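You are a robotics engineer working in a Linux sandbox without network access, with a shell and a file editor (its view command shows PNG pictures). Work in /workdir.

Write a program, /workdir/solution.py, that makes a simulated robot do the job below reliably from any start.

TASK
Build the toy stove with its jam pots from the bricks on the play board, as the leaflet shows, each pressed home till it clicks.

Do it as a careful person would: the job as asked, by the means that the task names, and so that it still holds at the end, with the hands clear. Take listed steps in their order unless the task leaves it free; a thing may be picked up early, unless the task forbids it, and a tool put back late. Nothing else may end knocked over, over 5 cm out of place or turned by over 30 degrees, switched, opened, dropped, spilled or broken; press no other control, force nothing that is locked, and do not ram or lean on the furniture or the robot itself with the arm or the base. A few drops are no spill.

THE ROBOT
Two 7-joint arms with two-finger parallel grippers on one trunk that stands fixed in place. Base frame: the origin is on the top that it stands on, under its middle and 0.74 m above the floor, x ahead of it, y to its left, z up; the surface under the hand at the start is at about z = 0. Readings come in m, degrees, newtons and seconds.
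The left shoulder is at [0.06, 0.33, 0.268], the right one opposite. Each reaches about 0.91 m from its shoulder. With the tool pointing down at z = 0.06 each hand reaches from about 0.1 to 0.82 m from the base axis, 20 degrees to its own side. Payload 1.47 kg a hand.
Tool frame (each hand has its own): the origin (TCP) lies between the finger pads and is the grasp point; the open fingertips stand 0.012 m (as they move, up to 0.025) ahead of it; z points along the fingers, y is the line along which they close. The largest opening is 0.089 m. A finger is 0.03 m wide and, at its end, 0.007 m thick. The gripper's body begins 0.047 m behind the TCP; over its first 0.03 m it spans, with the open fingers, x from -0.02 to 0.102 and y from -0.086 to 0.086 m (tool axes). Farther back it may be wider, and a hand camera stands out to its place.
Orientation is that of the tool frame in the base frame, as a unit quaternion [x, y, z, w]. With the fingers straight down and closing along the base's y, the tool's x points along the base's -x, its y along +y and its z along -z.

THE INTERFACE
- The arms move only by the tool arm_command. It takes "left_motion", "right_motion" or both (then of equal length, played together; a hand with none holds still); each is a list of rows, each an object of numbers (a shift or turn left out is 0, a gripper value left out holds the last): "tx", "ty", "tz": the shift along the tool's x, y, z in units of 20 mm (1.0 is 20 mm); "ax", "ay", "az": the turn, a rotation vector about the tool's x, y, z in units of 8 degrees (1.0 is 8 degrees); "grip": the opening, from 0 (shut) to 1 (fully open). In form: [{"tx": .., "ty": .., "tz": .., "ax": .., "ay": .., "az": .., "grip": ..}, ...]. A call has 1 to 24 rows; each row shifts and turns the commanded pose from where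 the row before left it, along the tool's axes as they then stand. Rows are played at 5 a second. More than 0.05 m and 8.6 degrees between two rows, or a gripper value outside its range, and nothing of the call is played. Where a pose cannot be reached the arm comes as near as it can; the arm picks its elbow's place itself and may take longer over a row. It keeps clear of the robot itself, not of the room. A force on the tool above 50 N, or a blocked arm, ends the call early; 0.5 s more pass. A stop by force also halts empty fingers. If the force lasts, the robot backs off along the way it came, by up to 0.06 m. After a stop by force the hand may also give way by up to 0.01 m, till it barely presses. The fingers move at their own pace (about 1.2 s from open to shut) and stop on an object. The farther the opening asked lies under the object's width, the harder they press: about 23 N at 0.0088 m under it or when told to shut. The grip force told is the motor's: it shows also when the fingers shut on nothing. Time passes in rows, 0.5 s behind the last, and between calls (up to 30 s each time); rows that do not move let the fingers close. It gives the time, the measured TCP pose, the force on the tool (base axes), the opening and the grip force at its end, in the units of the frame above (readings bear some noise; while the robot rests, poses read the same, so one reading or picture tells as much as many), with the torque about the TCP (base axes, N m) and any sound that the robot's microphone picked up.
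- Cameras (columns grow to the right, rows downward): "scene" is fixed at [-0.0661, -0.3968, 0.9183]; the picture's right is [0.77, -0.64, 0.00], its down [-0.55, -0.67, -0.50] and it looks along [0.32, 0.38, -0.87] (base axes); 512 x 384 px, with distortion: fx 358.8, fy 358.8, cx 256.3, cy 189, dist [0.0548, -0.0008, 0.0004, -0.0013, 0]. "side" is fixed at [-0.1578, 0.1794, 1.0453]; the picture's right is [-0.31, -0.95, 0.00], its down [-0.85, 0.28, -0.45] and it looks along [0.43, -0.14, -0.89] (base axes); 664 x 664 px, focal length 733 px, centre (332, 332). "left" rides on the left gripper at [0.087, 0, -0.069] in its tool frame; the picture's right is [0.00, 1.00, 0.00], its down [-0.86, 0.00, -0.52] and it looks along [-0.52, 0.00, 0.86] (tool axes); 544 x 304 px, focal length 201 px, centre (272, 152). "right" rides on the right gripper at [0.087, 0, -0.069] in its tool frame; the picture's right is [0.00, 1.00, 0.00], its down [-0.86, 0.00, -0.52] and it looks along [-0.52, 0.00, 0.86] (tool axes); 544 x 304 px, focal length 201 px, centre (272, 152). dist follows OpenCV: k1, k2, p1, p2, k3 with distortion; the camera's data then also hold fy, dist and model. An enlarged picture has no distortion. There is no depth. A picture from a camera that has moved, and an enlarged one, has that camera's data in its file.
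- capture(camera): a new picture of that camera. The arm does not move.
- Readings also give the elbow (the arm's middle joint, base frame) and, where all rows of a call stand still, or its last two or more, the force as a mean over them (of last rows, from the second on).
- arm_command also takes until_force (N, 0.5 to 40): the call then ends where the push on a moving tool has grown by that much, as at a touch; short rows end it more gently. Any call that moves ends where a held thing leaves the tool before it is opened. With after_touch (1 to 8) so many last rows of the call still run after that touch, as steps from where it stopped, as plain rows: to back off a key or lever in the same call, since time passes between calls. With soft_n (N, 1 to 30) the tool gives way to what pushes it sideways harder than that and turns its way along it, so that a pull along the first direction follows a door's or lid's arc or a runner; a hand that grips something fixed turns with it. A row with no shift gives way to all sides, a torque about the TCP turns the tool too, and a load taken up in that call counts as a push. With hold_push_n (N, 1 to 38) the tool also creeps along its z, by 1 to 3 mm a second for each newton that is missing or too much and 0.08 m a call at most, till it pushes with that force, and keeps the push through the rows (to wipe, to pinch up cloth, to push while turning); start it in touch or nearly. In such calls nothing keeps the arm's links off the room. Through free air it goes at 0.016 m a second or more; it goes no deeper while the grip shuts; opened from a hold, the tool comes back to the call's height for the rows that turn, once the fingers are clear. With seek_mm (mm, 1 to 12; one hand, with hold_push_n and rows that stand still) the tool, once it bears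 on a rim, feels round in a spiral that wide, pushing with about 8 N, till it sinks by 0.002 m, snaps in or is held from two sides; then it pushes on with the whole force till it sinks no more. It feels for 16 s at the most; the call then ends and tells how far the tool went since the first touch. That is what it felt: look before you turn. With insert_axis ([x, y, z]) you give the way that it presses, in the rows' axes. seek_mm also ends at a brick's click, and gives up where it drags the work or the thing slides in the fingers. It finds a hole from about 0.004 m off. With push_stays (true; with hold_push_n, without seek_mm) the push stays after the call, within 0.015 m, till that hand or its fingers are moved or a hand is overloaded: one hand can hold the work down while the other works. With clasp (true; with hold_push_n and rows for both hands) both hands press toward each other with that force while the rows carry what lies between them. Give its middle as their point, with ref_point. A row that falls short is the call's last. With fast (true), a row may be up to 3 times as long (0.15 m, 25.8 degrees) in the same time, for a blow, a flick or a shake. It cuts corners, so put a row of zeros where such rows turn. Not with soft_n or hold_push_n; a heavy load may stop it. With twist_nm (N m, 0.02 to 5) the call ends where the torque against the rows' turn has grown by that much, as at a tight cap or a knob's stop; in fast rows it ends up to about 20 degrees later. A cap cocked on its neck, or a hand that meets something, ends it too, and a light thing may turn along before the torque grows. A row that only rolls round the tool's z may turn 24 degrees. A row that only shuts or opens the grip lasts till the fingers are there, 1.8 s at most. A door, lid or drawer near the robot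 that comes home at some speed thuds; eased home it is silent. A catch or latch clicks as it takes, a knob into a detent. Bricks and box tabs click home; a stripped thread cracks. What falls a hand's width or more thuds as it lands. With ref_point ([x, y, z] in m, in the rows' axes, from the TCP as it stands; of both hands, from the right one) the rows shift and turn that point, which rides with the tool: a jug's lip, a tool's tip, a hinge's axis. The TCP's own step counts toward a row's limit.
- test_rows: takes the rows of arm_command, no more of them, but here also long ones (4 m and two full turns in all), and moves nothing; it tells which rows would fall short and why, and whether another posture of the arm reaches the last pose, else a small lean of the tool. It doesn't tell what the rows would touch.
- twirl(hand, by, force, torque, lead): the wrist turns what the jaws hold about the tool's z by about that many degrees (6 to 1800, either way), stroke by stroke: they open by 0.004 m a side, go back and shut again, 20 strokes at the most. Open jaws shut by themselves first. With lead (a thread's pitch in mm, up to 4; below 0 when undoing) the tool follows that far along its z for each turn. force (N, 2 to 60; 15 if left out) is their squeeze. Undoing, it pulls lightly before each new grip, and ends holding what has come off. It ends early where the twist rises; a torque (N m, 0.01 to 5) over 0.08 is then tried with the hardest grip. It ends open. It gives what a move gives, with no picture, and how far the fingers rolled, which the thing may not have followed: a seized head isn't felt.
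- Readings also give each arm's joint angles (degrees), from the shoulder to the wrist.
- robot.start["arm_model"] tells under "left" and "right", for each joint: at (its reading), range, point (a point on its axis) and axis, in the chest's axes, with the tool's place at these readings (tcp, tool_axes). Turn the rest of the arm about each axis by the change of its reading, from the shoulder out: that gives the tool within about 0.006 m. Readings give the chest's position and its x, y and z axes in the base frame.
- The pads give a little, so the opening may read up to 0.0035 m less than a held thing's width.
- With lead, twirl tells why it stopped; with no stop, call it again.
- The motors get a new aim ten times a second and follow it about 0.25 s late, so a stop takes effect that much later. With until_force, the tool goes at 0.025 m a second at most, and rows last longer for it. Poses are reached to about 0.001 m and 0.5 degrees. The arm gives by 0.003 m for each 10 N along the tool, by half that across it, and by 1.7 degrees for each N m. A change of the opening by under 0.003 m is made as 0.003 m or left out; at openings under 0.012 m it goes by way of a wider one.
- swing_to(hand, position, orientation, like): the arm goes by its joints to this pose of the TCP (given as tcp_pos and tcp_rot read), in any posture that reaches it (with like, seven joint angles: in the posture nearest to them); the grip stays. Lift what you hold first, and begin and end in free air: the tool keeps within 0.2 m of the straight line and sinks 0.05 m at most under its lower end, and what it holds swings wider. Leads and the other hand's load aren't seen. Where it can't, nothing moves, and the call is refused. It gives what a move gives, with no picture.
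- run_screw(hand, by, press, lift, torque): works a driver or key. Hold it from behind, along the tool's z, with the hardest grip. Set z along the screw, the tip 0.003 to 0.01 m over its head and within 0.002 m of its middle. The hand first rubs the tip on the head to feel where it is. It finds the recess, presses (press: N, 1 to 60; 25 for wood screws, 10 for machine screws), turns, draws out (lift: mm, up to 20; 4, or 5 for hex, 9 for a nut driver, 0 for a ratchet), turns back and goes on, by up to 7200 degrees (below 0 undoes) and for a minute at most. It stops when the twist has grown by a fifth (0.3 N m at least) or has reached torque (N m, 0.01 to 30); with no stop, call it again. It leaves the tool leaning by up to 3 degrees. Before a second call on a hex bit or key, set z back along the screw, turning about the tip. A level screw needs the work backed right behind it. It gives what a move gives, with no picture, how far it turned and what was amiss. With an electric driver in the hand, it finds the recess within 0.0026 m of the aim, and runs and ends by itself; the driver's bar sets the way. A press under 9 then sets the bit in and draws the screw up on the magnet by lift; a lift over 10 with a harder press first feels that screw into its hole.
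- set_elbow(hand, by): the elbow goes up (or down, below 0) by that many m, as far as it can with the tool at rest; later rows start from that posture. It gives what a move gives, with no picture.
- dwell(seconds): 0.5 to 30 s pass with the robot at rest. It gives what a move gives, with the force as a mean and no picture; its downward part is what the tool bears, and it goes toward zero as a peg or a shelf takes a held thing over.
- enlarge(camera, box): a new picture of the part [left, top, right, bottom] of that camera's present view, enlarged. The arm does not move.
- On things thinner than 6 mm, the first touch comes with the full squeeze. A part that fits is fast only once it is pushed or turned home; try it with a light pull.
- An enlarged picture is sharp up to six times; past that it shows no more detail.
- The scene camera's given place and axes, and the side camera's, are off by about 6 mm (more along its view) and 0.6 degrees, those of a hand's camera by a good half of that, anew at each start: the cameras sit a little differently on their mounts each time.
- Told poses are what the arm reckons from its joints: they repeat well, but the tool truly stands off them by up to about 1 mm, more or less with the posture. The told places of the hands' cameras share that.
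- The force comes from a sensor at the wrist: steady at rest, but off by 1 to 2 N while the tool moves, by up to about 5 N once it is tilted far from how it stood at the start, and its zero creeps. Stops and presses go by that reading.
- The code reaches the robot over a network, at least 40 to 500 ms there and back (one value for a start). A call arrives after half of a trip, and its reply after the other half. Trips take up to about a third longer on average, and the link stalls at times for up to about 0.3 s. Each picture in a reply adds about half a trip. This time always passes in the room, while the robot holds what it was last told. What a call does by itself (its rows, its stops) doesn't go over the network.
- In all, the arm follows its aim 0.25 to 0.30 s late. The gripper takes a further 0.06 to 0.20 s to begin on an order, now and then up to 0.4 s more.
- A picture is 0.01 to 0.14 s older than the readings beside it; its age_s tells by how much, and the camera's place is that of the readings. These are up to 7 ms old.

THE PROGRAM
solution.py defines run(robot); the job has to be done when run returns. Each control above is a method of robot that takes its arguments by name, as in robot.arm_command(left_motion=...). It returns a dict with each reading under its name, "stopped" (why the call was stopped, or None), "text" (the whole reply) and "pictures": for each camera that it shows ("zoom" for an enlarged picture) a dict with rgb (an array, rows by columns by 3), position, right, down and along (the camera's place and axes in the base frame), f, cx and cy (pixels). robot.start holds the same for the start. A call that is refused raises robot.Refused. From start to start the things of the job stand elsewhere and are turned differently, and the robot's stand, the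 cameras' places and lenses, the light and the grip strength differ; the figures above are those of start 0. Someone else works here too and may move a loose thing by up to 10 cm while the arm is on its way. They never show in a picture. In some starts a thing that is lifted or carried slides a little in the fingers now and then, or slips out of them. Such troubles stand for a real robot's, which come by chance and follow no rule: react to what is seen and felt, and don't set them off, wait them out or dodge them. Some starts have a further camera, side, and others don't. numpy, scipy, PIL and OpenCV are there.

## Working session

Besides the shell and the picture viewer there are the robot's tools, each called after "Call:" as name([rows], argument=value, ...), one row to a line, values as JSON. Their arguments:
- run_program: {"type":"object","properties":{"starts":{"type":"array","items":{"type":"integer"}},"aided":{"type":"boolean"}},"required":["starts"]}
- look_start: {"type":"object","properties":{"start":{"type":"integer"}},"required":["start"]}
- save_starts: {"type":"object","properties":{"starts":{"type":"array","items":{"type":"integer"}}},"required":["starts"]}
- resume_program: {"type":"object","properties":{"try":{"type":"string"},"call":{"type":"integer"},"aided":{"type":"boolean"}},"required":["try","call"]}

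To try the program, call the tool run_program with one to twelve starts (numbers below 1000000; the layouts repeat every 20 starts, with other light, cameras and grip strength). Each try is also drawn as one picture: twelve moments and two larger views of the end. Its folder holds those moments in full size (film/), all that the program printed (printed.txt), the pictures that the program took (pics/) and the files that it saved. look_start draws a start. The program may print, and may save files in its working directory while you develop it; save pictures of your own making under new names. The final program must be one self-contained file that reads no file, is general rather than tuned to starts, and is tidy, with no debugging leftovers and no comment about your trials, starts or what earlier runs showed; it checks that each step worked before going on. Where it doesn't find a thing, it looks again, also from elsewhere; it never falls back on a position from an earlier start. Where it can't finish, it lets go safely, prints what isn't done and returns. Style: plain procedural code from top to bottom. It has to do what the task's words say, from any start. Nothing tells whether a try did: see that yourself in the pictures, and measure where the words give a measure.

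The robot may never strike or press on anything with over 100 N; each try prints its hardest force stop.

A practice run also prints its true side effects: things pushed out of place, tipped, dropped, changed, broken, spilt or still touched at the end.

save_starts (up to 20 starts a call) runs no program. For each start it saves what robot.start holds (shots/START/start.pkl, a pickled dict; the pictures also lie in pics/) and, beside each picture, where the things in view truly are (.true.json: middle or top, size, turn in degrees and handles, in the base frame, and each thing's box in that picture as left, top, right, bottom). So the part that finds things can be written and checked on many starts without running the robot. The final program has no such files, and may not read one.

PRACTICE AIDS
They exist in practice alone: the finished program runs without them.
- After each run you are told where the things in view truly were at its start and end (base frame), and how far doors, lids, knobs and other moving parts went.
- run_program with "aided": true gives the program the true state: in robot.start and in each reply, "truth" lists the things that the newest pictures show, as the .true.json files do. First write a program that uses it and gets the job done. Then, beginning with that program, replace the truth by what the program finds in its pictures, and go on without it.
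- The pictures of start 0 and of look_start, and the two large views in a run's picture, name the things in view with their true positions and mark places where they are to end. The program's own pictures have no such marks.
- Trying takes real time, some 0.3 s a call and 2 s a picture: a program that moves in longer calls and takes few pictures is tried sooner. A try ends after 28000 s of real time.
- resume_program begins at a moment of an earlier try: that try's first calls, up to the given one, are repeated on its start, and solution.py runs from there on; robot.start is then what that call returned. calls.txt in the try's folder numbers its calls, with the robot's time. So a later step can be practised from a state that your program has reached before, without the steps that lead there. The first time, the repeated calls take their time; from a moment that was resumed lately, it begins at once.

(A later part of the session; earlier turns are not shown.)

```bash
cd /workdir && cat src/a_model.py src/b_fit.py
```

```text
"""Build the toy stove with its jam pots from the loose bricks around the play board."""
from functools import lru_cache
from itertools import product

import cv2
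import numpy as np
from scipy import ndimage
from scipy.optimize import least_squares
from scipy.spatial.transform import Rotation

# ---------------------------------------------------------------- the bricks and the leaflet

PITCH, TALL, FLAT = 0.016, 0.0192, 0.0064
STUD_R, HOLE_R, STUD_H, PLAY, SEAM = 0.00464, 0.0029, 0.00425, 0.00025, 0.0004
WALL, TUBE_R, PIN_R = 0.0024, (0.0048, 0.0065), (0.003,)
BOARD = 0.006

# shape: studs along its x, studs along its y, height of the body, round or not
SHAPES = {
    "base plate": (8, 6, FLAT, False),
    "2x3 brick": (3, 2, TALL, False),
    "3x3 plate": (3, 3, FLAT, False),
    "1x6 brick": (6, 1, TALL, False),
    "1x2 brick": (2, 1, TALL, False),
    "round brick": (2, 2, TALL, True),
    "round plate": (2, 2, FLAT, True),
    "small round brick": (1, 1, TALL, True),
}

# The leaflet's steps: colour, shape, first column from the left, first row from the front,
# height above the base plate's top, and the turn of the brick's long side against the plate's.
HOB = 2 * TALL + FLAT
STEPS = (
    ("black", "2x3 brick", 3, 1, 0, 90),
    ("white", "2x3 brick", 1, 1, 0, 90),
    ("white", "2x3 brick", 5, 1, 0, 90),
    ("orange", "2x3 brick", 3, 1, TALL, 90),
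    ("white", "2x3 brick", 1, 1, TALL, 90),
    ("white", "2x3 brick", 5, 1, TALL, 90),
    ("grey", "3x3 plate", 1, 1, 2 * TALL, 0),
    ("grey", "3x3 plate", 4, 1, 2 * TALL, 0),
    ("white", "1x6 brick", 1, 3, HOB, 0),
    ("purple", "round brick", 1, 1, HOB, 0),
    ("blue", "round brick", 5, 1, HOB, 0),
    ("red", "round plate", 1, 1, HOB + TALL, 0),
    ("blue", "round brick", 5, 1, HOB + TALL, 0),
    ("yellow", "1x2 brick", 3, 3, HOB + TALL, 0),
    ("black", "round plate", 5, 1, HOB + 2 * TALL, 0),
    ("red", "small round brick", 7, 0, 0, 0),
)

# ---------------------------------------------------------------- poses, as 4 x 4 matrices


def pose(position=(0, 0, 0), turn=(0, 0, 0)):
    """The pose with this position and this rotation vector (radians)."""
    T = np.eye(4)
    T[:3, :3] = cv2.Rodrigues(np.array(turn, float))[0]
    T[:3, 3] = position
    return T


def spin(axis, degrees):
    return pose(turn=np.eye(3)["xyz".index(axis)] * np.radians(degrees))


def above(T, height):
    return pose((0, 0, height)) @ T


def inverse(T):
    out = np.eye(4)
    out[:3, :3] = T[:3, :3].T
    out[:3, 3] = -T[:3, :3].T @ T[:3, 3]
    return out


def apply(T, points):
    return np.asarray(points) @ T[:3, :3].T + T[:3, 3]


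def turn_of(T):
    return Rotation.from_matrix(T[:3, :3]).as_rotvec()


def norm(v):
    return np.linalg.norm(v, axis=-1)


def wrap(degrees, period=360):
    return (degrees + period / 2) % period - period / 2


def heading(v):
    return np.degrees(np.arctan2(v[1], v[0]))


def tilt_of(T):
    return np.degrees(np.arccos(np.clip(T[2, 2], -1, 1)))


# ---------------------------------------------------------------- edge models
# A solid is (pose of its middle, half sizes, round or not). A brick's origin is the middle of its foot.


def half_size(shape):
    nx, ny, height, _ = SHAPES[shape]
    return np.array([nx * PITCH / 2 - PLAY, ny * PITCH / 2 - PLAY, height / 2])


def seat_of(step):
    """Where a step's brick belongs, in the base plate's axes."""
    _, shape, column, row, height, turn = step
    wide, deep = SHAPES[shape][1::-1] if turn else SHAPES[shape][:2]
    return pose(((column + wide / 2 - 4) * PITCH, (row + deep / 2 - 3) * PITCH, FLAT + height)) @ spin("z", turn)


def symmetry(shape):
    """The least turn, in degrees, that leaves a brick as it was."""
    nx, ny = SHAPES[shape][:2]
    return 180 if nx != ny else 90 if nx > 1 else 15


def middle_of(shape, T):
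    return apply(T, (0, 0, SHAPES[shape][2] / 2))


def stud_places(shape):
    nx, ny, height, _ = SHAPES[shape]
    return [np.array([(i - (nx - 1) / 2) * PITCH, (j - (ny - 1) / 2) * PITCH, height])
            for i in range(nx) for j in range(ny)]


def body_solid(shape, T):
    half = half_size(shape)
    return T @ pose((0, 0, half[2])), half, SHAPES[shape][3]


def solids_of(shape, T):
    stud = np.array([STUD_R, STUD_R, STUD_H / 2])
    return [body_solid(shape, T)] + [(T @ pose(p + (0, 0, STUD_H / 2)), stud, True) for p in stud_places(shape)]


def in_solids(points, solids):
    """Which points lie within any of these solids."""
    out = np.zeros(len(points), bool)
    for T, half, is_round in solids:
        local = np.abs(apply(inverse(T), points)) / half
        out |= (local < 1).all(1) & ((norm(local[:, :2]) < 1) | (not is_round))
    return out


def line_samples(a, b, step):
    a, b = np.array(a, float), np.array(b, float)
    count = max(2, int(norm(b - a) / step))
    points = a + (b - a) * ((np.arange(count) + 0.5) / count)[:, None]
    return np.hstack([points, np.tile((b - a) / norm(b - a), (count, 1))])


def circle_samples(centre, radius, step):
    count = max(12, 4 * int(np.pi * radius / step / 2))
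    angle = (np.arange(count) + 0.5) * 2 * np.pi / count
    c, s, zero = np.cos(angle), np.sin(angle), np.zeros(count)
    return np.hstack([np.asarray(centre) + radius * np.stack([c, s, zero], 1), np.stack([-s, c, zero], 1)])


def edges_of(shape, eye, step):
    """Rows of (point, direction) on a brick's edges as seen from eye, all in the brick's axes."""
    a, b, _ = half_size(shape)
    nx, ny, height, is_round = SHAPES[shape]
    foot = SEAM if eye[2] > 0 else 0

    def corners(inset, z):
        return [(x * (a - inset), y * (b - inset), z) for x, y in ((1, 1), (-1, 1), (-1, -1), (1, -1))]

    def ring(inset, z):
        if is_round:
            return [circle_samples((0, 0, z), a - inset, step)]
        return [line_samples(p, q, step) for p, q in zip(corners(inset, z), np.roll(corners(inset, z), 1, 0))]

    rows, uprights = ring(0, height) + ring(0, foot), corners(0, foot)
    if is_round:
        angles = np.arctan2(eye[1], eye[0]) + np.array([-1, 1]) * np.arccos(a / max(norm(eye[:2]), a))
        uprights = [(a * np.cos(angle), a * np.sin(angle), foot) for angle in angles if norm(eye[:2]) > 1.05 * a]
    rows += [line_samples(p, (*p[:2], height), step) for p in uprights]
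    for p in stud_places(shape):
        top = p + (0, 0, STUD_H)
        rows += [circle_samples(top, STUD_R, step), circle_samples(top, HOLE_R, step), circle_samples(p, STUD_R, step)]
    if eye[2] < 0:
        rows += ring(WALL, 0)
        for i, j in product(range(nx - 1), range(max(ny - 1, 1))):
            centre = ((i + 1 - nx / 2) * PITCH, (j + 1 - ny / 2) * PITCH * (ny > 1), 0)
            rows += [circle_samples(centre, radius, step) for radius in (TUBE_R if ny > 1 else PIN_R)]
    return np.vstack(rows)


def hidden(points, eye, solids, skin=0.00015):
    """Which points cannot be seen from eye."""
    out = np.zeros(len(points), bool)
    for T, half, is_round in solids:
        start = (points - T[:3, 3]) @ T[:3, :3]
        way = (eye - points) @ T[:3, :3] + 1e-12
        half = half - skin
        t1, t2 = (-half - start) / way, (half - start) / way
        enter, leave = np.minimum(t1, t2), np.maximum(t1, t2)
        if is_round:
            a = way[:, 0] ** 2 + way[:, 1] ** 2
            b = start[:, 0] * way[:, 0] + start[:, 1] * way[:, 1]
            root = np.sqrt(np.maximum(b * b - a * (start[:, 0] ** 2 + start[:, 1] ** 2 - half[0] ** 2), 0))
            enter[:, 0], leave[:, 0] = (-b - root) / a, (-b + root) / a
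        out |= np.maximum(enter.max(1), 0) < np.minimum(leave.min(1), 1)
    return out


def visible_edges(parts, T, eye, blockers, step):
    """The edge samples, in the model's axes, that show when a model of (shape, pose) parts stands at T."""
    eye = apply(inverse(T), eye)
    rows, solids = [], [(inverse(T) @ B, half, is_round) for B, half, is_round in blockers]
    for shape, P in parts:
        own = edges_of(shape, apply(inverse(P), eye), step)
        rows.append(np.hstack([apply(P, own[:, :3]), own[:, 3:] @ P[:3, :3].T]))
        solids += solids_of(shape, P)
    rows = np.vstack(rows)
    for solid in sorted(solids, key=lambda solid: -solid[1].prod()):
        rows = rows[~hidden(rows[:, :3], eye, [solid])]
    return rows


# ---------------------------------------------------------------- fitting models to pictures


def camera_pose(picture):
    T = np.eye(4)
    T[:3, :3] = Rotation.from_matrix(np.array([picture[k] for k in ("right", "down", "along")]).T).as_matrix()
    T[:3, 3] = picture["position"]
    return T


def gradients(image):
    smooth = cv2.GaussianBlur(image, (0, 0), 0.9)
    return cv2.Scharr(smooth, cv2.CV_32F, 1, 0) / 32, cv2.Scharr(smooth, cv2.CV_32F, 0, 1) / 32


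def make_view(picture, correction=np.eye(4)):
    """A picture with its camera's corrected pose, its field of edge directions, its gradients in linear light
    (which place an edge truly) and its tone: warmth, greenness and light."""
    told = camera_pose(picture)
    rgb = np.asarray(picture["rgb"], np.float32)
    gx, gy = gradients(np.sqrt(rgb + 6))
    xx, yy, xy = (gx * gx).sum(2), (gy * gy).sum(2), (gx * gy).sum(2)
    grain = float(np.sqrt(np.percentile(xx + yy, 35))) + 0.004
    scale = (xx + yy) * 0.5 + 0.5 * cv2.GaussianBlur(xx + yy, (0, 0), 2.0) + (2.5 * grain) ** 2
    red, green, blue = np.log(cv2.GaussianBlur(rgb, (0, 0), 1.2) + 4).transpose(2, 0, 1)
    return {"T": told @ correction, "told": told, "f": picture["f"], "size": np.array(rgb.shape[1::-1]),
            "centre": np.array([picture["cx"], picture["cy"]]) - 0.5,
            "rgb": rgb,  #D
            "field": np.dstack([(xx - yy) / scale, 2 * xy / scale]), "gradients": gradients(((rgb + 6) / 100) ** 2.2),
            "clearness": (xx + yy) / (xx + yy + (3 * grain) ** 2), "strength": (xx + yy) ** 0.25,
            "tone": np.dstack([red - blue, green - (red + blue) / 2, green])}


def project(view, points):
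    q = apply(inverse(view["T"]), points)
    return view["f"] * q[..., :2] / np.maximum(q[..., 2:], 1e-3) + view["centre"]


def in_picture(view, pixels, border=0):
    return ((pixels > border) & (pixels < view["size"] - 1 - border)).all(-1)


def on_level(view, pixels, z):
    """Where the rays through these pixels come down to height z."""
    flat = (np.asarray(pixels, float) - view["centre"]) / view["f"]
    rays = np.concatenate([flat, np.ones(flat.shape[:-1] + (1,))], -1) @ view["T"][:3, :3].T
    return view["T"][:3, 3] + rays * (z - view["T"][2, 3]) / np.minimum(rays[..., 2:], -1e-3)


def pixel_size(view, point):
    return max(apply(inverse(view["T"]), point)[2], 0.04) / view["f"]


def sample(image, pixels):
    pixels = np.asarray(pixels, np.float32)
    return cv2.remap(image, pixels[..., 0], pixels[..., 1], cv2.INTER_LINEAR, borderMode=cv2.BORDER_CONSTANT)


def project_edges(view, rows, T):
    """Pixels of the edge samples and the edges' normals in the picture."""
    pixels = project(view, apply(T, rows[:, :3]))
    along = project(view, apply(T, rows[:, :3] + 1e-4 * rows[:, 3:6])) - pixels
    along /= norm(along)[:, None] + 1e-12
    return pixels, np.stack([-along[:, 1], along[:, 0]], 1)


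def slide_search(view, rows, T, reach):
    """The best match of the edges when shifted by up to reach (m) across the view: its score and pose."""
    if len(rows) < 8:
        return 0.0, T
    pixels, normals = project_edges(view, rows, T)
    middle = apply(T, rows[:, :3].mean(0))
    size = pixel_size(view, middle)
    keep = in_picture(view, pixels, -reach / size)
    if keep.sum() < 8:
        return 0.0, T
    cells, (nx, ny) = np.round(pixels[keep]).astype(int), normals[keep].T
    low, span = cells.min(0), int(reach / size) + 1
    width, height = cells.max(0) - low + 1
    template = np.zeros((height, width, 2), np.float32)
    np.add.at(template, (cells[:, 1] - low[1], cells[:, 0] - low[0]), np.stack([nx * nx - ny * ny, 2 * nx * ny], 1))
    shift = np.array([[1, 0, span - low[0]], [0, 1, span - low[1]]], float)
    window = cv2.warpAffine(view["field"], shift, (width + 2 * span, height + 2 * span), flags=cv2.INTER_NEAREST)
    scores = cv2.GaussianBlur(cv2.matchTemplate(window, template, cv2.TM_CCORR), (0, 0), max(0.7, 0.0003 / size))
    _, best, _, place = cv2.minMaxLoc(scores)
    moved = on_level(view, project(view, middle) + np.array(place) - span, middle[2])
    return best / keep.sum(), pose(moved - middle) @ T


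def edge_offsets(view, pixels, normals, reach):
    """How far along its normal the picture's edge lies from each sample, and how clear that edge is (0 to 1)."""
    steps = np.arange(-np.ceil(2 * reach) - 1, np.ceil(2 * reach) + 2) / 2
    spots = pixels[:, None] + steps[None, :, None] * normals[:, None]
    gx, gy = (sample(gradient, spots) for gradient in view["gradients"])
    nx, ny = normals[:, None, :1], normals[:, None, 1:]
    across, along = norm(gx * nx + gy * ny), norm(gy * nx - gx * ny)
    before, here, after = across[:, :-2], across[:, 1:-1], across[:, 2:]
    peaks = (here >= before) & (here > after) & (here > 1.5 * along[:, 1:-1])
    merit = peaks * sample(view["strength"], spots[:, 1:-1]) * np.exp(-(steps[1:-1] / reach) ** 2)
    pick = np.arange(len(pixels)), merit.argmax(1)
    bend = np.minimum(before[pick] - 2 * here[pick] + after[pick], -1e-12)
    offsets = steps[1:-1][pick[1]] + np.clip(0.25 * (before[pick] - after[pick]) / bend, -0.5, 0.5)
    clear = sample(view["clearness"], spots[:, 1:-1])[pick]
    return offsets, clear * peaks[pick] * in_picture(view, pixels, 3)


def refine(views, parts, T, blockers=(), prior=None, reach=0.0012):
    """Fit a model's pose to the edges in the views. prior is (pose, spread of shift and turn in the model's axes).
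    Gives the pose and the share of the model's edges that the pictures bear out."""
    anchor, spread = prior or (T, (0.02, 0.02, 0.02, 0.5, 0.5, 0.5))
    stiff = 1 / np.array(spread) ** 2
    for stage in (1.0, 0.6, 0.35):
        models = []
        for view in views:
            size = pixel_size(view, T[:3, 3])
            step = float(np.clip(3 * size, 0.0008, 0.002))
            models.append((view, visible_edges(parts, T, view["T"][:3, 3], blockers, step), size))
        for _ in range(4):
            off = inverse(T) @ anchor
            A, b = np.diag(stiff), stiff * np.concatenate([off[:3, 3], turn_of(off)])
            good, count = 0.0, 1e-9
            for view, rows, size in models:
                if len(rows) == 0:
                    continue
                window = max(stage * reach / size, 1.5)
                pixels, normals = project_edges(view, rows, T)
                offsets, clear = edge_offsets(view, pixels, normals, window)
                M = inverse(view["T"]) @ T
                q = apply(M, rows[:, :3])
                pull = np.column_stack([normals, -(normals * q[:, :2]).sum(1) / q[:, 2]]) * view["f"] / q[:, 2:]
                pull = pull @ M[:3, :3]
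                J = np.hstack([pull, np.cross(rows[:, :3], pull)])
                weight = clear / (1 + (2.5 * offsets / window) ** 2) * (size / 0.0006) ** 2
                A += J.T @ (weight[:, None] * J)
                b += J.T @ (weight * offsets)
                good += (clear * (np.abs(offsets) < max(1.0, 0.0004 / size))).sum()
                count += in_picture(view, pixels, 3).sum()
            change = np.linalg.solve(A, b)
            T = T @ pose(change[:3], change[3:])
    return T, good / count
```

```bash
cd /workdir && cat src/e_look.py; cat build.sh; cat src/z_dev.py
```

```text
# ---------------------------------------------------------------- looking

UNSURE_HEIGHTS = np.arange(-5, 6) * 0.003


def look(job, hand, point=None, span=None):
    """A view from a hand's camera: all of it, or enlarged to a height of span (m) round a point."""
    if point is None:
        picture = listen(job, job["robot"].capture(camera=hand))["pictures"][hand]
    else:
        lens = dict(job["lens"][hand], T=tool_pose(job, hand) @ job["mount"][hand] @ job["correction"][hand])
        half = lens["size"] / 2 * np.clip(span / pixel_size(lens, point) / lens["size"][1], 1 / 6, 1)
        middle = np.clip(project(lens, point), half, lens["size"] - half)
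        box = [float(v) for v in (*(middle - half), *(middle + half))]
        picture = listen(job, job["robot"].enlarge(camera=hand, box=box))["pictures"]["zoom"]
    view = make_view(picture, job["correction"][hand])
    view["fingers"] = finger_solids(tool_pose(job, hand), width_of(job, hand))
    view["hand"] = hand
    keep(job, view)  #D
    return view


def pixel_grid(view):
    return np.dstack(np.meshgrid(*map(np.arange, view["size"])))


def silhouette(view, solids):
    mask = np.zeros(view["size"][::-1], np.uint8)
    angles = np.arange(24) * np.pi / 12
    for T, half, is_round in solids:
        ring = np.column_stack([np.cos(angles), np.sin(angles)]) if is_round else [(1, 1), (1, -1), (-1, 1), (-1, -1)]
        points = apply(T, np.array([(x, y, z) for x, y in ring for z in (-1, 1)]) * half)
        if (apply(inverse(view["T"]), points)[:, 2] > 0.005).all():
            cv2.fillConvexPoly(mask, cv2.convexHull(np.int32(np.round(project(view, points)))), 1)
    return mask


def learn_tones(job, view):
    """The board's tone, from round the base plate, and the table's, for this camera."""
    places = on_level(view, pixel_grid(view), BOARD)
    outside = (np.abs(apply(inverse(job["plate"]), places)[..., :2]) - half_size("base plate")[:2]).max(-1)
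    board = np.median(view["tone"][(outside > 0.015) & (outside < 0.07) & (places[..., 0] > job["plate"][0, 3])], 0)
    warm = (view["tone"][..., 0] > board[0] + 0.5) & (view["tone"][..., 2] > board[2] - 0.7) & (outside < 0.35)
    job["tones"][view["hand"]] = board, np.median(view["tone"][warm], 0) if warm.any() else board + (0.7, 0.03, 0)


def smooth_areas(view):
    """The pixels of all even areas that are wider than the gaps between a brick's studs."""
    light = view["tone"][..., 2]
    even = np.abs(light - cv2.GaussianBlur(light, (0, 0), 3)) < 0.03
    radius = 0.008 / pixel_size(view, on_level(view, view["size"] / 2, BOARD))
    cores = cv2.distanceTransform(np.uint8(even), cv2.DIST_L2, 3) > radius
    return cv2.distanceTransform(np.uint8(~cores), cv2.DIST_L2, 3) < radius + 2


def bare_ground(job, view):
    """The pixels that show the board, and those that show the board or, beyond it, the table.
    In shade the board has the tone of a grey brick, but it is smooth."""
    board, table = job["tones"][view["hand"]]
    warmth, greenness, light = (view["tone"] - board).transpose(2, 0, 1)
    warmth = warmth / (table[0] - board[0])
    plain = (np.abs(greenness - np.clip(warmth, 0, 1) * (table[1] - board[1])) < 0.075) & (light > -1.15)
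    warmest = 0.2 + np.clip(-light, 0, 0.6) * np.where(smooth_areas(view), 0.28, -0.1)
    on_board = plain & (warmth > -0.2) & (warmth < warmest)
    on_table = plain & (warmth > 0.72) & (warmth < 1.4)
    on_table &= cell_value(cv2.erode(job["floor"], disc(0.02 / CELL)), on_level(view, pixel_grid(view), BOARD)) == 0
    seam = cv2.dilate(np.uint8(on_board), disc(3)) & cv2.dilate(np.uint8(on_table), disc(3))
    return on_board, cv2.medianBlur(np.uint8(on_board | on_table | (plain & (seam > 0))), 3) > 0


def search(view, parts, guesses, reach, blockers=()):
    """The poses that the guesses slide to, with their weight of evidence, the best first."""
    found = []
    for T in guesses:
        rows = visible_edges(parts, T, view["T"][:3, 3], blockers, 0.0012)
        score, T = slide_search(view, rows, T, reach)
        found.append(((score - 0.2) * np.sqrt(len(rows)), T))
    return sorted(found, key=lambda entry: -entry[0])


def outline_error(job, view, T, blockers):
    """The share of the base plate's area by which its green disagrees with this pose, glare aside."""
    inside = silhouette(view, [body_solid("base plate", T)])
    covered = silhouette(view, [body_solid(shape, T @ seat) for shape, seat in job["model"][1:]] + list(blockers))
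    near = silhouette(view, [(T, half_size("base plate") + (0.03, 0.03, 0), False)])
    margin = disc(0.004 / pixel_size(view, T[:3, 3]))
    counted = (near > 0) & (cv2.dilate(covered, margin) == 0)
    within, beyond = counted & (cv2.erode(inside, margin) > 0), counted & (cv2.dilate(inside, margin) == 0)
    if not within.any() or not beyond.any():
        return 1.0
    warmth, greenness, light = (view["tone"] - np.percentile(view["tone"][beyond], 35, axis=0)).transpose(2, 0, 1)
    pale = (greenness < 0.03) & (light < np.percentile(light[beyond], 80) + 0.05)
    return (pale[within].sum() + ((greenness > 0.2) & (warmth < 0.7))[beyond].sum()) / within.sum()


def nearer_and_farther(view, T, heights):
    """The pose moved along the line of sight by each of these heights."""
    way = view["T"][:3, 3] - T[:3, 3]
    return [pose(way / way[2] * height) @ T for height in heights]


def fit_plate(job, view, guess, reach, turns=(0,), heights=(0,), blockers=()):
    """The pose of the base plate, with all that is built on it, near a guess; None if it isn't there.
    The studs give the grid, and the outline helps to tell which of its places is the right one."""
    model, blockers = job["model"], view["fingers"] + list(blockers)
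    T = search(view, model, [guess @ spin("z", turn) for turn in turns], reach, blockers)[0][1]
    T = search(view, model, nearer_and_farther(view, T, heights), 0.006, blockers)[0][1]
    places, fits = [T], []
    if outline_error(job, view, T, blockers) > 0.03:
        quarter = -90 * np.sign(wrap(heading(T[:3, 0]) - heading(guess[:3, 0])))
        others = [T @ pose((i * PITCH, j * PITCH, 0)) @ spin("z", turn) for turn in sorted({0, quarter}, key=abs)
                  for i in (0, -1, 1, -2, 2) for j in (0, -1, 1, -2, 2)][1:]
        places += sorted(others, key=lambda place: outline_error(job, view, place, blockers))[:2]
    for T in places:
        if len(turns) > 1 or norm(T[:3, 3] - guess[:3, 3]) > 0.003:
            T = search(view, model, [T @ spin("z", turn) for turn in (-3, -1.5, 0, 1.5, 3)], 0.005, blockers)[0][1]
        T, quality = refine([view], model, T, blockers, (T, (0.01, 0.01, 0.004, 0.02, 0.02, 0.1)))
        error, unmoved = outline_error(job, view, T, blockers), norm(T[:3, 3] - guess[:3, 3]) < 0.004
        fits.append((quality - error + 0.05 * unmoved, error < 0.15 or (unmoved and len(turns) == 1), T))
        log(job, "  plate", fmt(T), "q %.2f outline %.3f" % (quality, error))  #D
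    merit, in_outline, T = max(fits, key=lambda fit: fit[0])
    return T if merit > 0.48 and in_outline else None


def spot_plate(job, hand):
    """Look for the base plate anywhere in this hand's view."""
    wide = look(job, hand)
    greenness = wide["tone"][..., 1]
    mask = np.uint8(greenness > np.median(greenness) + 0.11) & (1 - silhouette(wide, wide["fingers"]))
    labels, count = ndimage.label(cv2.dilate(cv2.morphologyEx(mask, cv2.MORPH_OPEN, disc(1)), disc(3)))
    patches = []
    for label in range(1, count + 1):
        pixels = np.argwhere((labels == label) & (mask > 0))[:, ::-1]
        middle, sides, _ = cv2.minAreaRect(np.float32(on_level(wide, pixels, BOARD + FLAT)[:, :2]))
        patches.append((abs(max(sides) - 8 * PITCH) + abs(min(sides) - 6 * PITCH), middle))
    for misfit, middle in sorted(patches)[:3]:
        if misfit < 0.09 and norm(middle) < 0.7:
            guess = pose((*middle, BOARD)) @ spin("z", heading(job["plate"][:3, 0]))
            view = look(job, hand, guess[:3, 3] + (0, 0, 0.02), 0.2)
            T = fit_plate(job, view, guess, 0.035, range(-45, 46, 3), UNSURE_HEIGHTS, held_solids(job, hand))
            if T is not None:
                job["plate"] = level_pose(T, BOARD)
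                if hand not in job["tones"]:
                    learn_tones(job, wide)
                    map_view(job, wide)
                    update_room(job)
                return True
    return False


def held_solids(job, hand):
    hold = job["held"].get(hand)
    return solids_of(hold["shape"], tool_pose(job, hand) @ hold["H"]) if hold else []


def find_plate(job, hand):
    """Bring the base plate's pose up to date. It is loose: if it has been moved, look for it from higher up."""
    view = look(job, hand, job["plate"][:3, 3] + (0, 0, 0.02), 0.16)
    T = fit_plate(job, view, job["plate"], 0.012, blockers=held_solids(job, hand))
    if T is not None:
        job["plate"] = level_pose(T, BOARD)
        return True
    for shift, roll in ((0, 180), (0.04, 100), (0.04, 260), (0.12, 180)):
        place = pushed_out(job, hand, np.array([*job["plate"][:2, 3] + (shift, 0), LOOKOUT]))
        tool = downward(place, heading(place[:2] - job["shoulder"][hand]) + roll)
        if travel(job, hand, tool, load=job["held"].get(hand)) and spot_plate(job, hand):
            return True
    return False


def level_pose(T, z):
    return pose((*T[:2, 3], z)) @ spin("z", heading(T[:3, 0]))


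def calibration_poses(job, hand, roll, height):
    """Poses over the base plate with the wrist at this roll, each farther from the other arm's shoulder."""
    middle = job["plate"][:2, 3]
    away = middle - job["shoulder"][other_hand(hand)]
    for room in (0.26, 0.3, 0.34):
        place = middle + away * max(room / norm(away) - 1, 0)
        yaw = heading(place - job["shoulder"][hand]) + roll
        yield downward(pushed_out(job, hand, apply(downward((*place, height), yaw), (-0.02, 0, 0))), yaw)


def calibrate(job, hand):
    """Find how the hand's camera really sits, from views of the base plate at several turns of the wrist."""
    sightings, plate = [], job["plate"]
    rolls = (290, 220, 140, 70) if wrist_roll(job, hand, tool_pose(job, hand)) > 180 else (70, 140, 220, 290)
    for roll, height in zip(rolls, (0.17, 0.12, 0.12, 0.17)):
        if any(sweep(job, hand, tool) for tool in calibration_poses(job, hand, roll, height)):
            view = look(job, hand, plate[:3, 3], 0.16)
            T = fit_plate(job, view, plate, 0.015, heights=UNSURE_HEIGHTS)
            if T is not None:
                sightings.append((view["told"], inverse(view["T"]) @ T))
    corners = half_size("base plate") * [(1, 1, 2), (1, -1, 2), (-1, 1, 2), (-1, -1, 2)]

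    def errors(x):
        truth = apply(pose((x[6], x[7], 0)) @ plate @ spin("z", x[8]), corners)
        misses = [apply(told @ pose(x[:3], x[3:6]) @ seen, corners) - truth for told, seen in sightings]
        return np.concatenate([np.ravel(misses), 0.05 * x[:3], 0.03 * x[3:6]])

    if len(sightings) < 3:
        return False
    x = least_squares(errors, np.zeros(9), x_scale=[0.001] * 3 + [0.01] * 3 + [0.001, 0.001, 1]).x
    log(job, "calibration", hand, fmt(pose(x[:3], x[3:6])), "worst %.2f" % (1000 * np.abs(errors(x)[:-6]).max()))  #D
    if np.abs(errors(x)[:-6]).max() > 0.002:
        return False
    job["correction"][hand] = pose(x[:3], x[3:6])
    job["plate"] = pose((x[6], x[7], 0)) @ plate @ spin("z", x[8])
    return True


def map_view(job, view):
    """Enter what a whole view shows of the table into the map. Gives the pixels that show bare ground, the cells in
    sight and those of them that are bare."""
    eye, (on_board, bare) = view["T"][:3, 3], bare_ground(job, view)
    labels, _ = ndimage.label(bare)
    bare &= np.bincount(labels.ravel())[labels] > 600
    points = np.dstack([CELLS, np.full(CELLS.shape[:2], BOARD / 2)])
    pixels, slant = project(view, points), norm(CELLS - eye[:2]) / eye[2]
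    seen = in_picture(view, pixels, 1) & (slant < 2.2)
    seen &= sample(cv2.dilate(silhouette(view, view["fingers"]), disc(5)), pixels) == 0
    seen[seen] = ~hidden(points[seen], eye, robot_solids(job, 0.006))
    job["slant of seen"] = np.where(seen, np.minimum(job["slant of seen"], slant), job["slant of seen"])
    free = seen & (sample(np.float32(bare), pixels) > 0.5)
    job["slant of bare"] = np.where(free, np.minimum(job["slant of bare"], slant), job["slant of bare"])
    job["board"] |= seen & (slant < 1.2) & (sample(np.float32(on_board & bare), pixels) > 0.5)
    return bare, seen, free
#!/bin/bash
# build.sh [final] : src/*.py -> solution.py (final: without the lines marked #D)
cd /workdir
if [ "$1" = final ]; then cat $(ls src/*.py | grep -v z_dev) | grep -v '#D$' > solution.py; else cat src/*.py > solution.py; fi
python3 -m py_compile solution.py && wc -l solution.py


import re, pickle, time, os  #D
np.set_printoptions(suppress=True, linewidth=200)  #D
def fmt(T): return '%s %s' % (np.round(T[:3, 3] * 1000, 1), np.round(Rotation.from_matrix(T[:3, :3]).as_euler('xyz', degrees=True), 1))  #D
def log(job, *a):  #D
    with open('log.txt', 'a') as f: print('%6.1f' % job['read']['t'], *a, file=f)  #D
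def trace(job, h, n, options):  #D
    r = job['read']; std = ('t:', 'left_', 'right_', 'chest')  #D
    extra = [l[:130] for l in r['text'].split('\n') if not l.startswith(std) and 'joints allow' not in l]  #D
    y, lean = yaw_and_lean(tool_pose(job, h))  #D
    log(job, '    >', h[0], n, options or '', np.round(np.array(r[h + '_tcp_pos']) * 1000, 1), 'yaw %.1f lean %.1f' % (y, np.degrees(norm(lean))), 'F', r[h + '_contact_force'], 'w %.1f %.0f' % (r[h + '_gripper_width'] * 1000, r[h + '_grasp_force']), np.round(r[h + '_joint angles']).astype(int), *extra)  #D
def keep(job, view):  #D
    job['pictures'] = job.get('pictures', 0) + 1  #D
    os.makedirs('views', exist_ok=True)  #D
    data = {k: view[k] for k in ('T', 'told', 'f', 'centre', 'fingers', 'hand')}; data['rgb'] = np.uint8(view['rgb'])  #D
    data['job'] = {k: job[k] for k in ('plate', 'model', 'loose', 'tones', 'shoulder', 'correction', 'read') if k in job}  #D
    pickle.dump(data, open('views/%03d.pkl' % job['pictures'], 'wb'))  #D
    log(job, '    picture', job['pictures'], view['hand'], 'zoom %.1f' % (view['f'] / 201))  #D
_run = run  #D
def run(robot):  #D
    import traceback  #D
    try: _run(robot)  #D
    except Exception: open('log.txt', 'a').write(traceback.format_exc()); print('CRASH')  #D
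DEV_DROPS = []  #D
_rng, _dropped, _reach_seat = np.random.default_rng(5), [], reach_seat  #D
def reach_seat(job, hand, step, placing):  #D
    n = STEPS.index(step) + 1  #D
    if _dropped.count(n) < DEV_DROPS.count(n):  #D
        hold = job["held"][hand]  #D
        goal = seating_pose(job["plate"] @ seat_of(step), hold, placing)  #D
        for _ in range(5):  #D
            way = _rng.uniform(0, 6.28); far = _rng.uniform(0, 0.05); lean = _rng.uniform(0, 0.5); a = _rng.uniform(0, 6.28)  #D
            at = np.array([goal[0, 3] + far * np.cos(way), goal[1, 3] + far * np.sin(way), model_top(job) + _rng.uniform(0.055, 0.1)])  #D
            at = pose(at, (lean * np.cos(a), lean * np.sin(a), 0)) @ pose(turn=turn_of(goal))  #D
            if strain(job, hand, at) < 3 and travel(job, hand, at, load=hold):  #D
                _dropped.append(n); log(job, "DROP at", fmt(at))  #D
                set_width(job, hand, hold["width"] + 0.02); command(job, hand, [{}] * 3); set_width(job, hand, 0)  #D
                return False  #D
    return _reach_seat(job, hand, step, placing)  #D
DEV_MISS = {}  #D
_missed, _press_on = [], press_on  #D
def press_on(job, hand, step, placing, seat):  #D
    n = STEPS.index(step) + 1  #D
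    if n in DEV_MISS and n not in _missed:  #D
        _missed.append(n); way = _rng.uniform(0, 6.28); d = DEV_MISS[n] * 0.001 * np.array([np.cos(way), np.sin(way), 0])  #D
        if d @ away_from_neighbours(job, step) < 0: d = -d  #D
        seat = seat @ pose(d); log(job, "MISS by", np.round(d * 1000, 1))  #D
    return _press_on(job, hand, step, placing, seat)  #D
```

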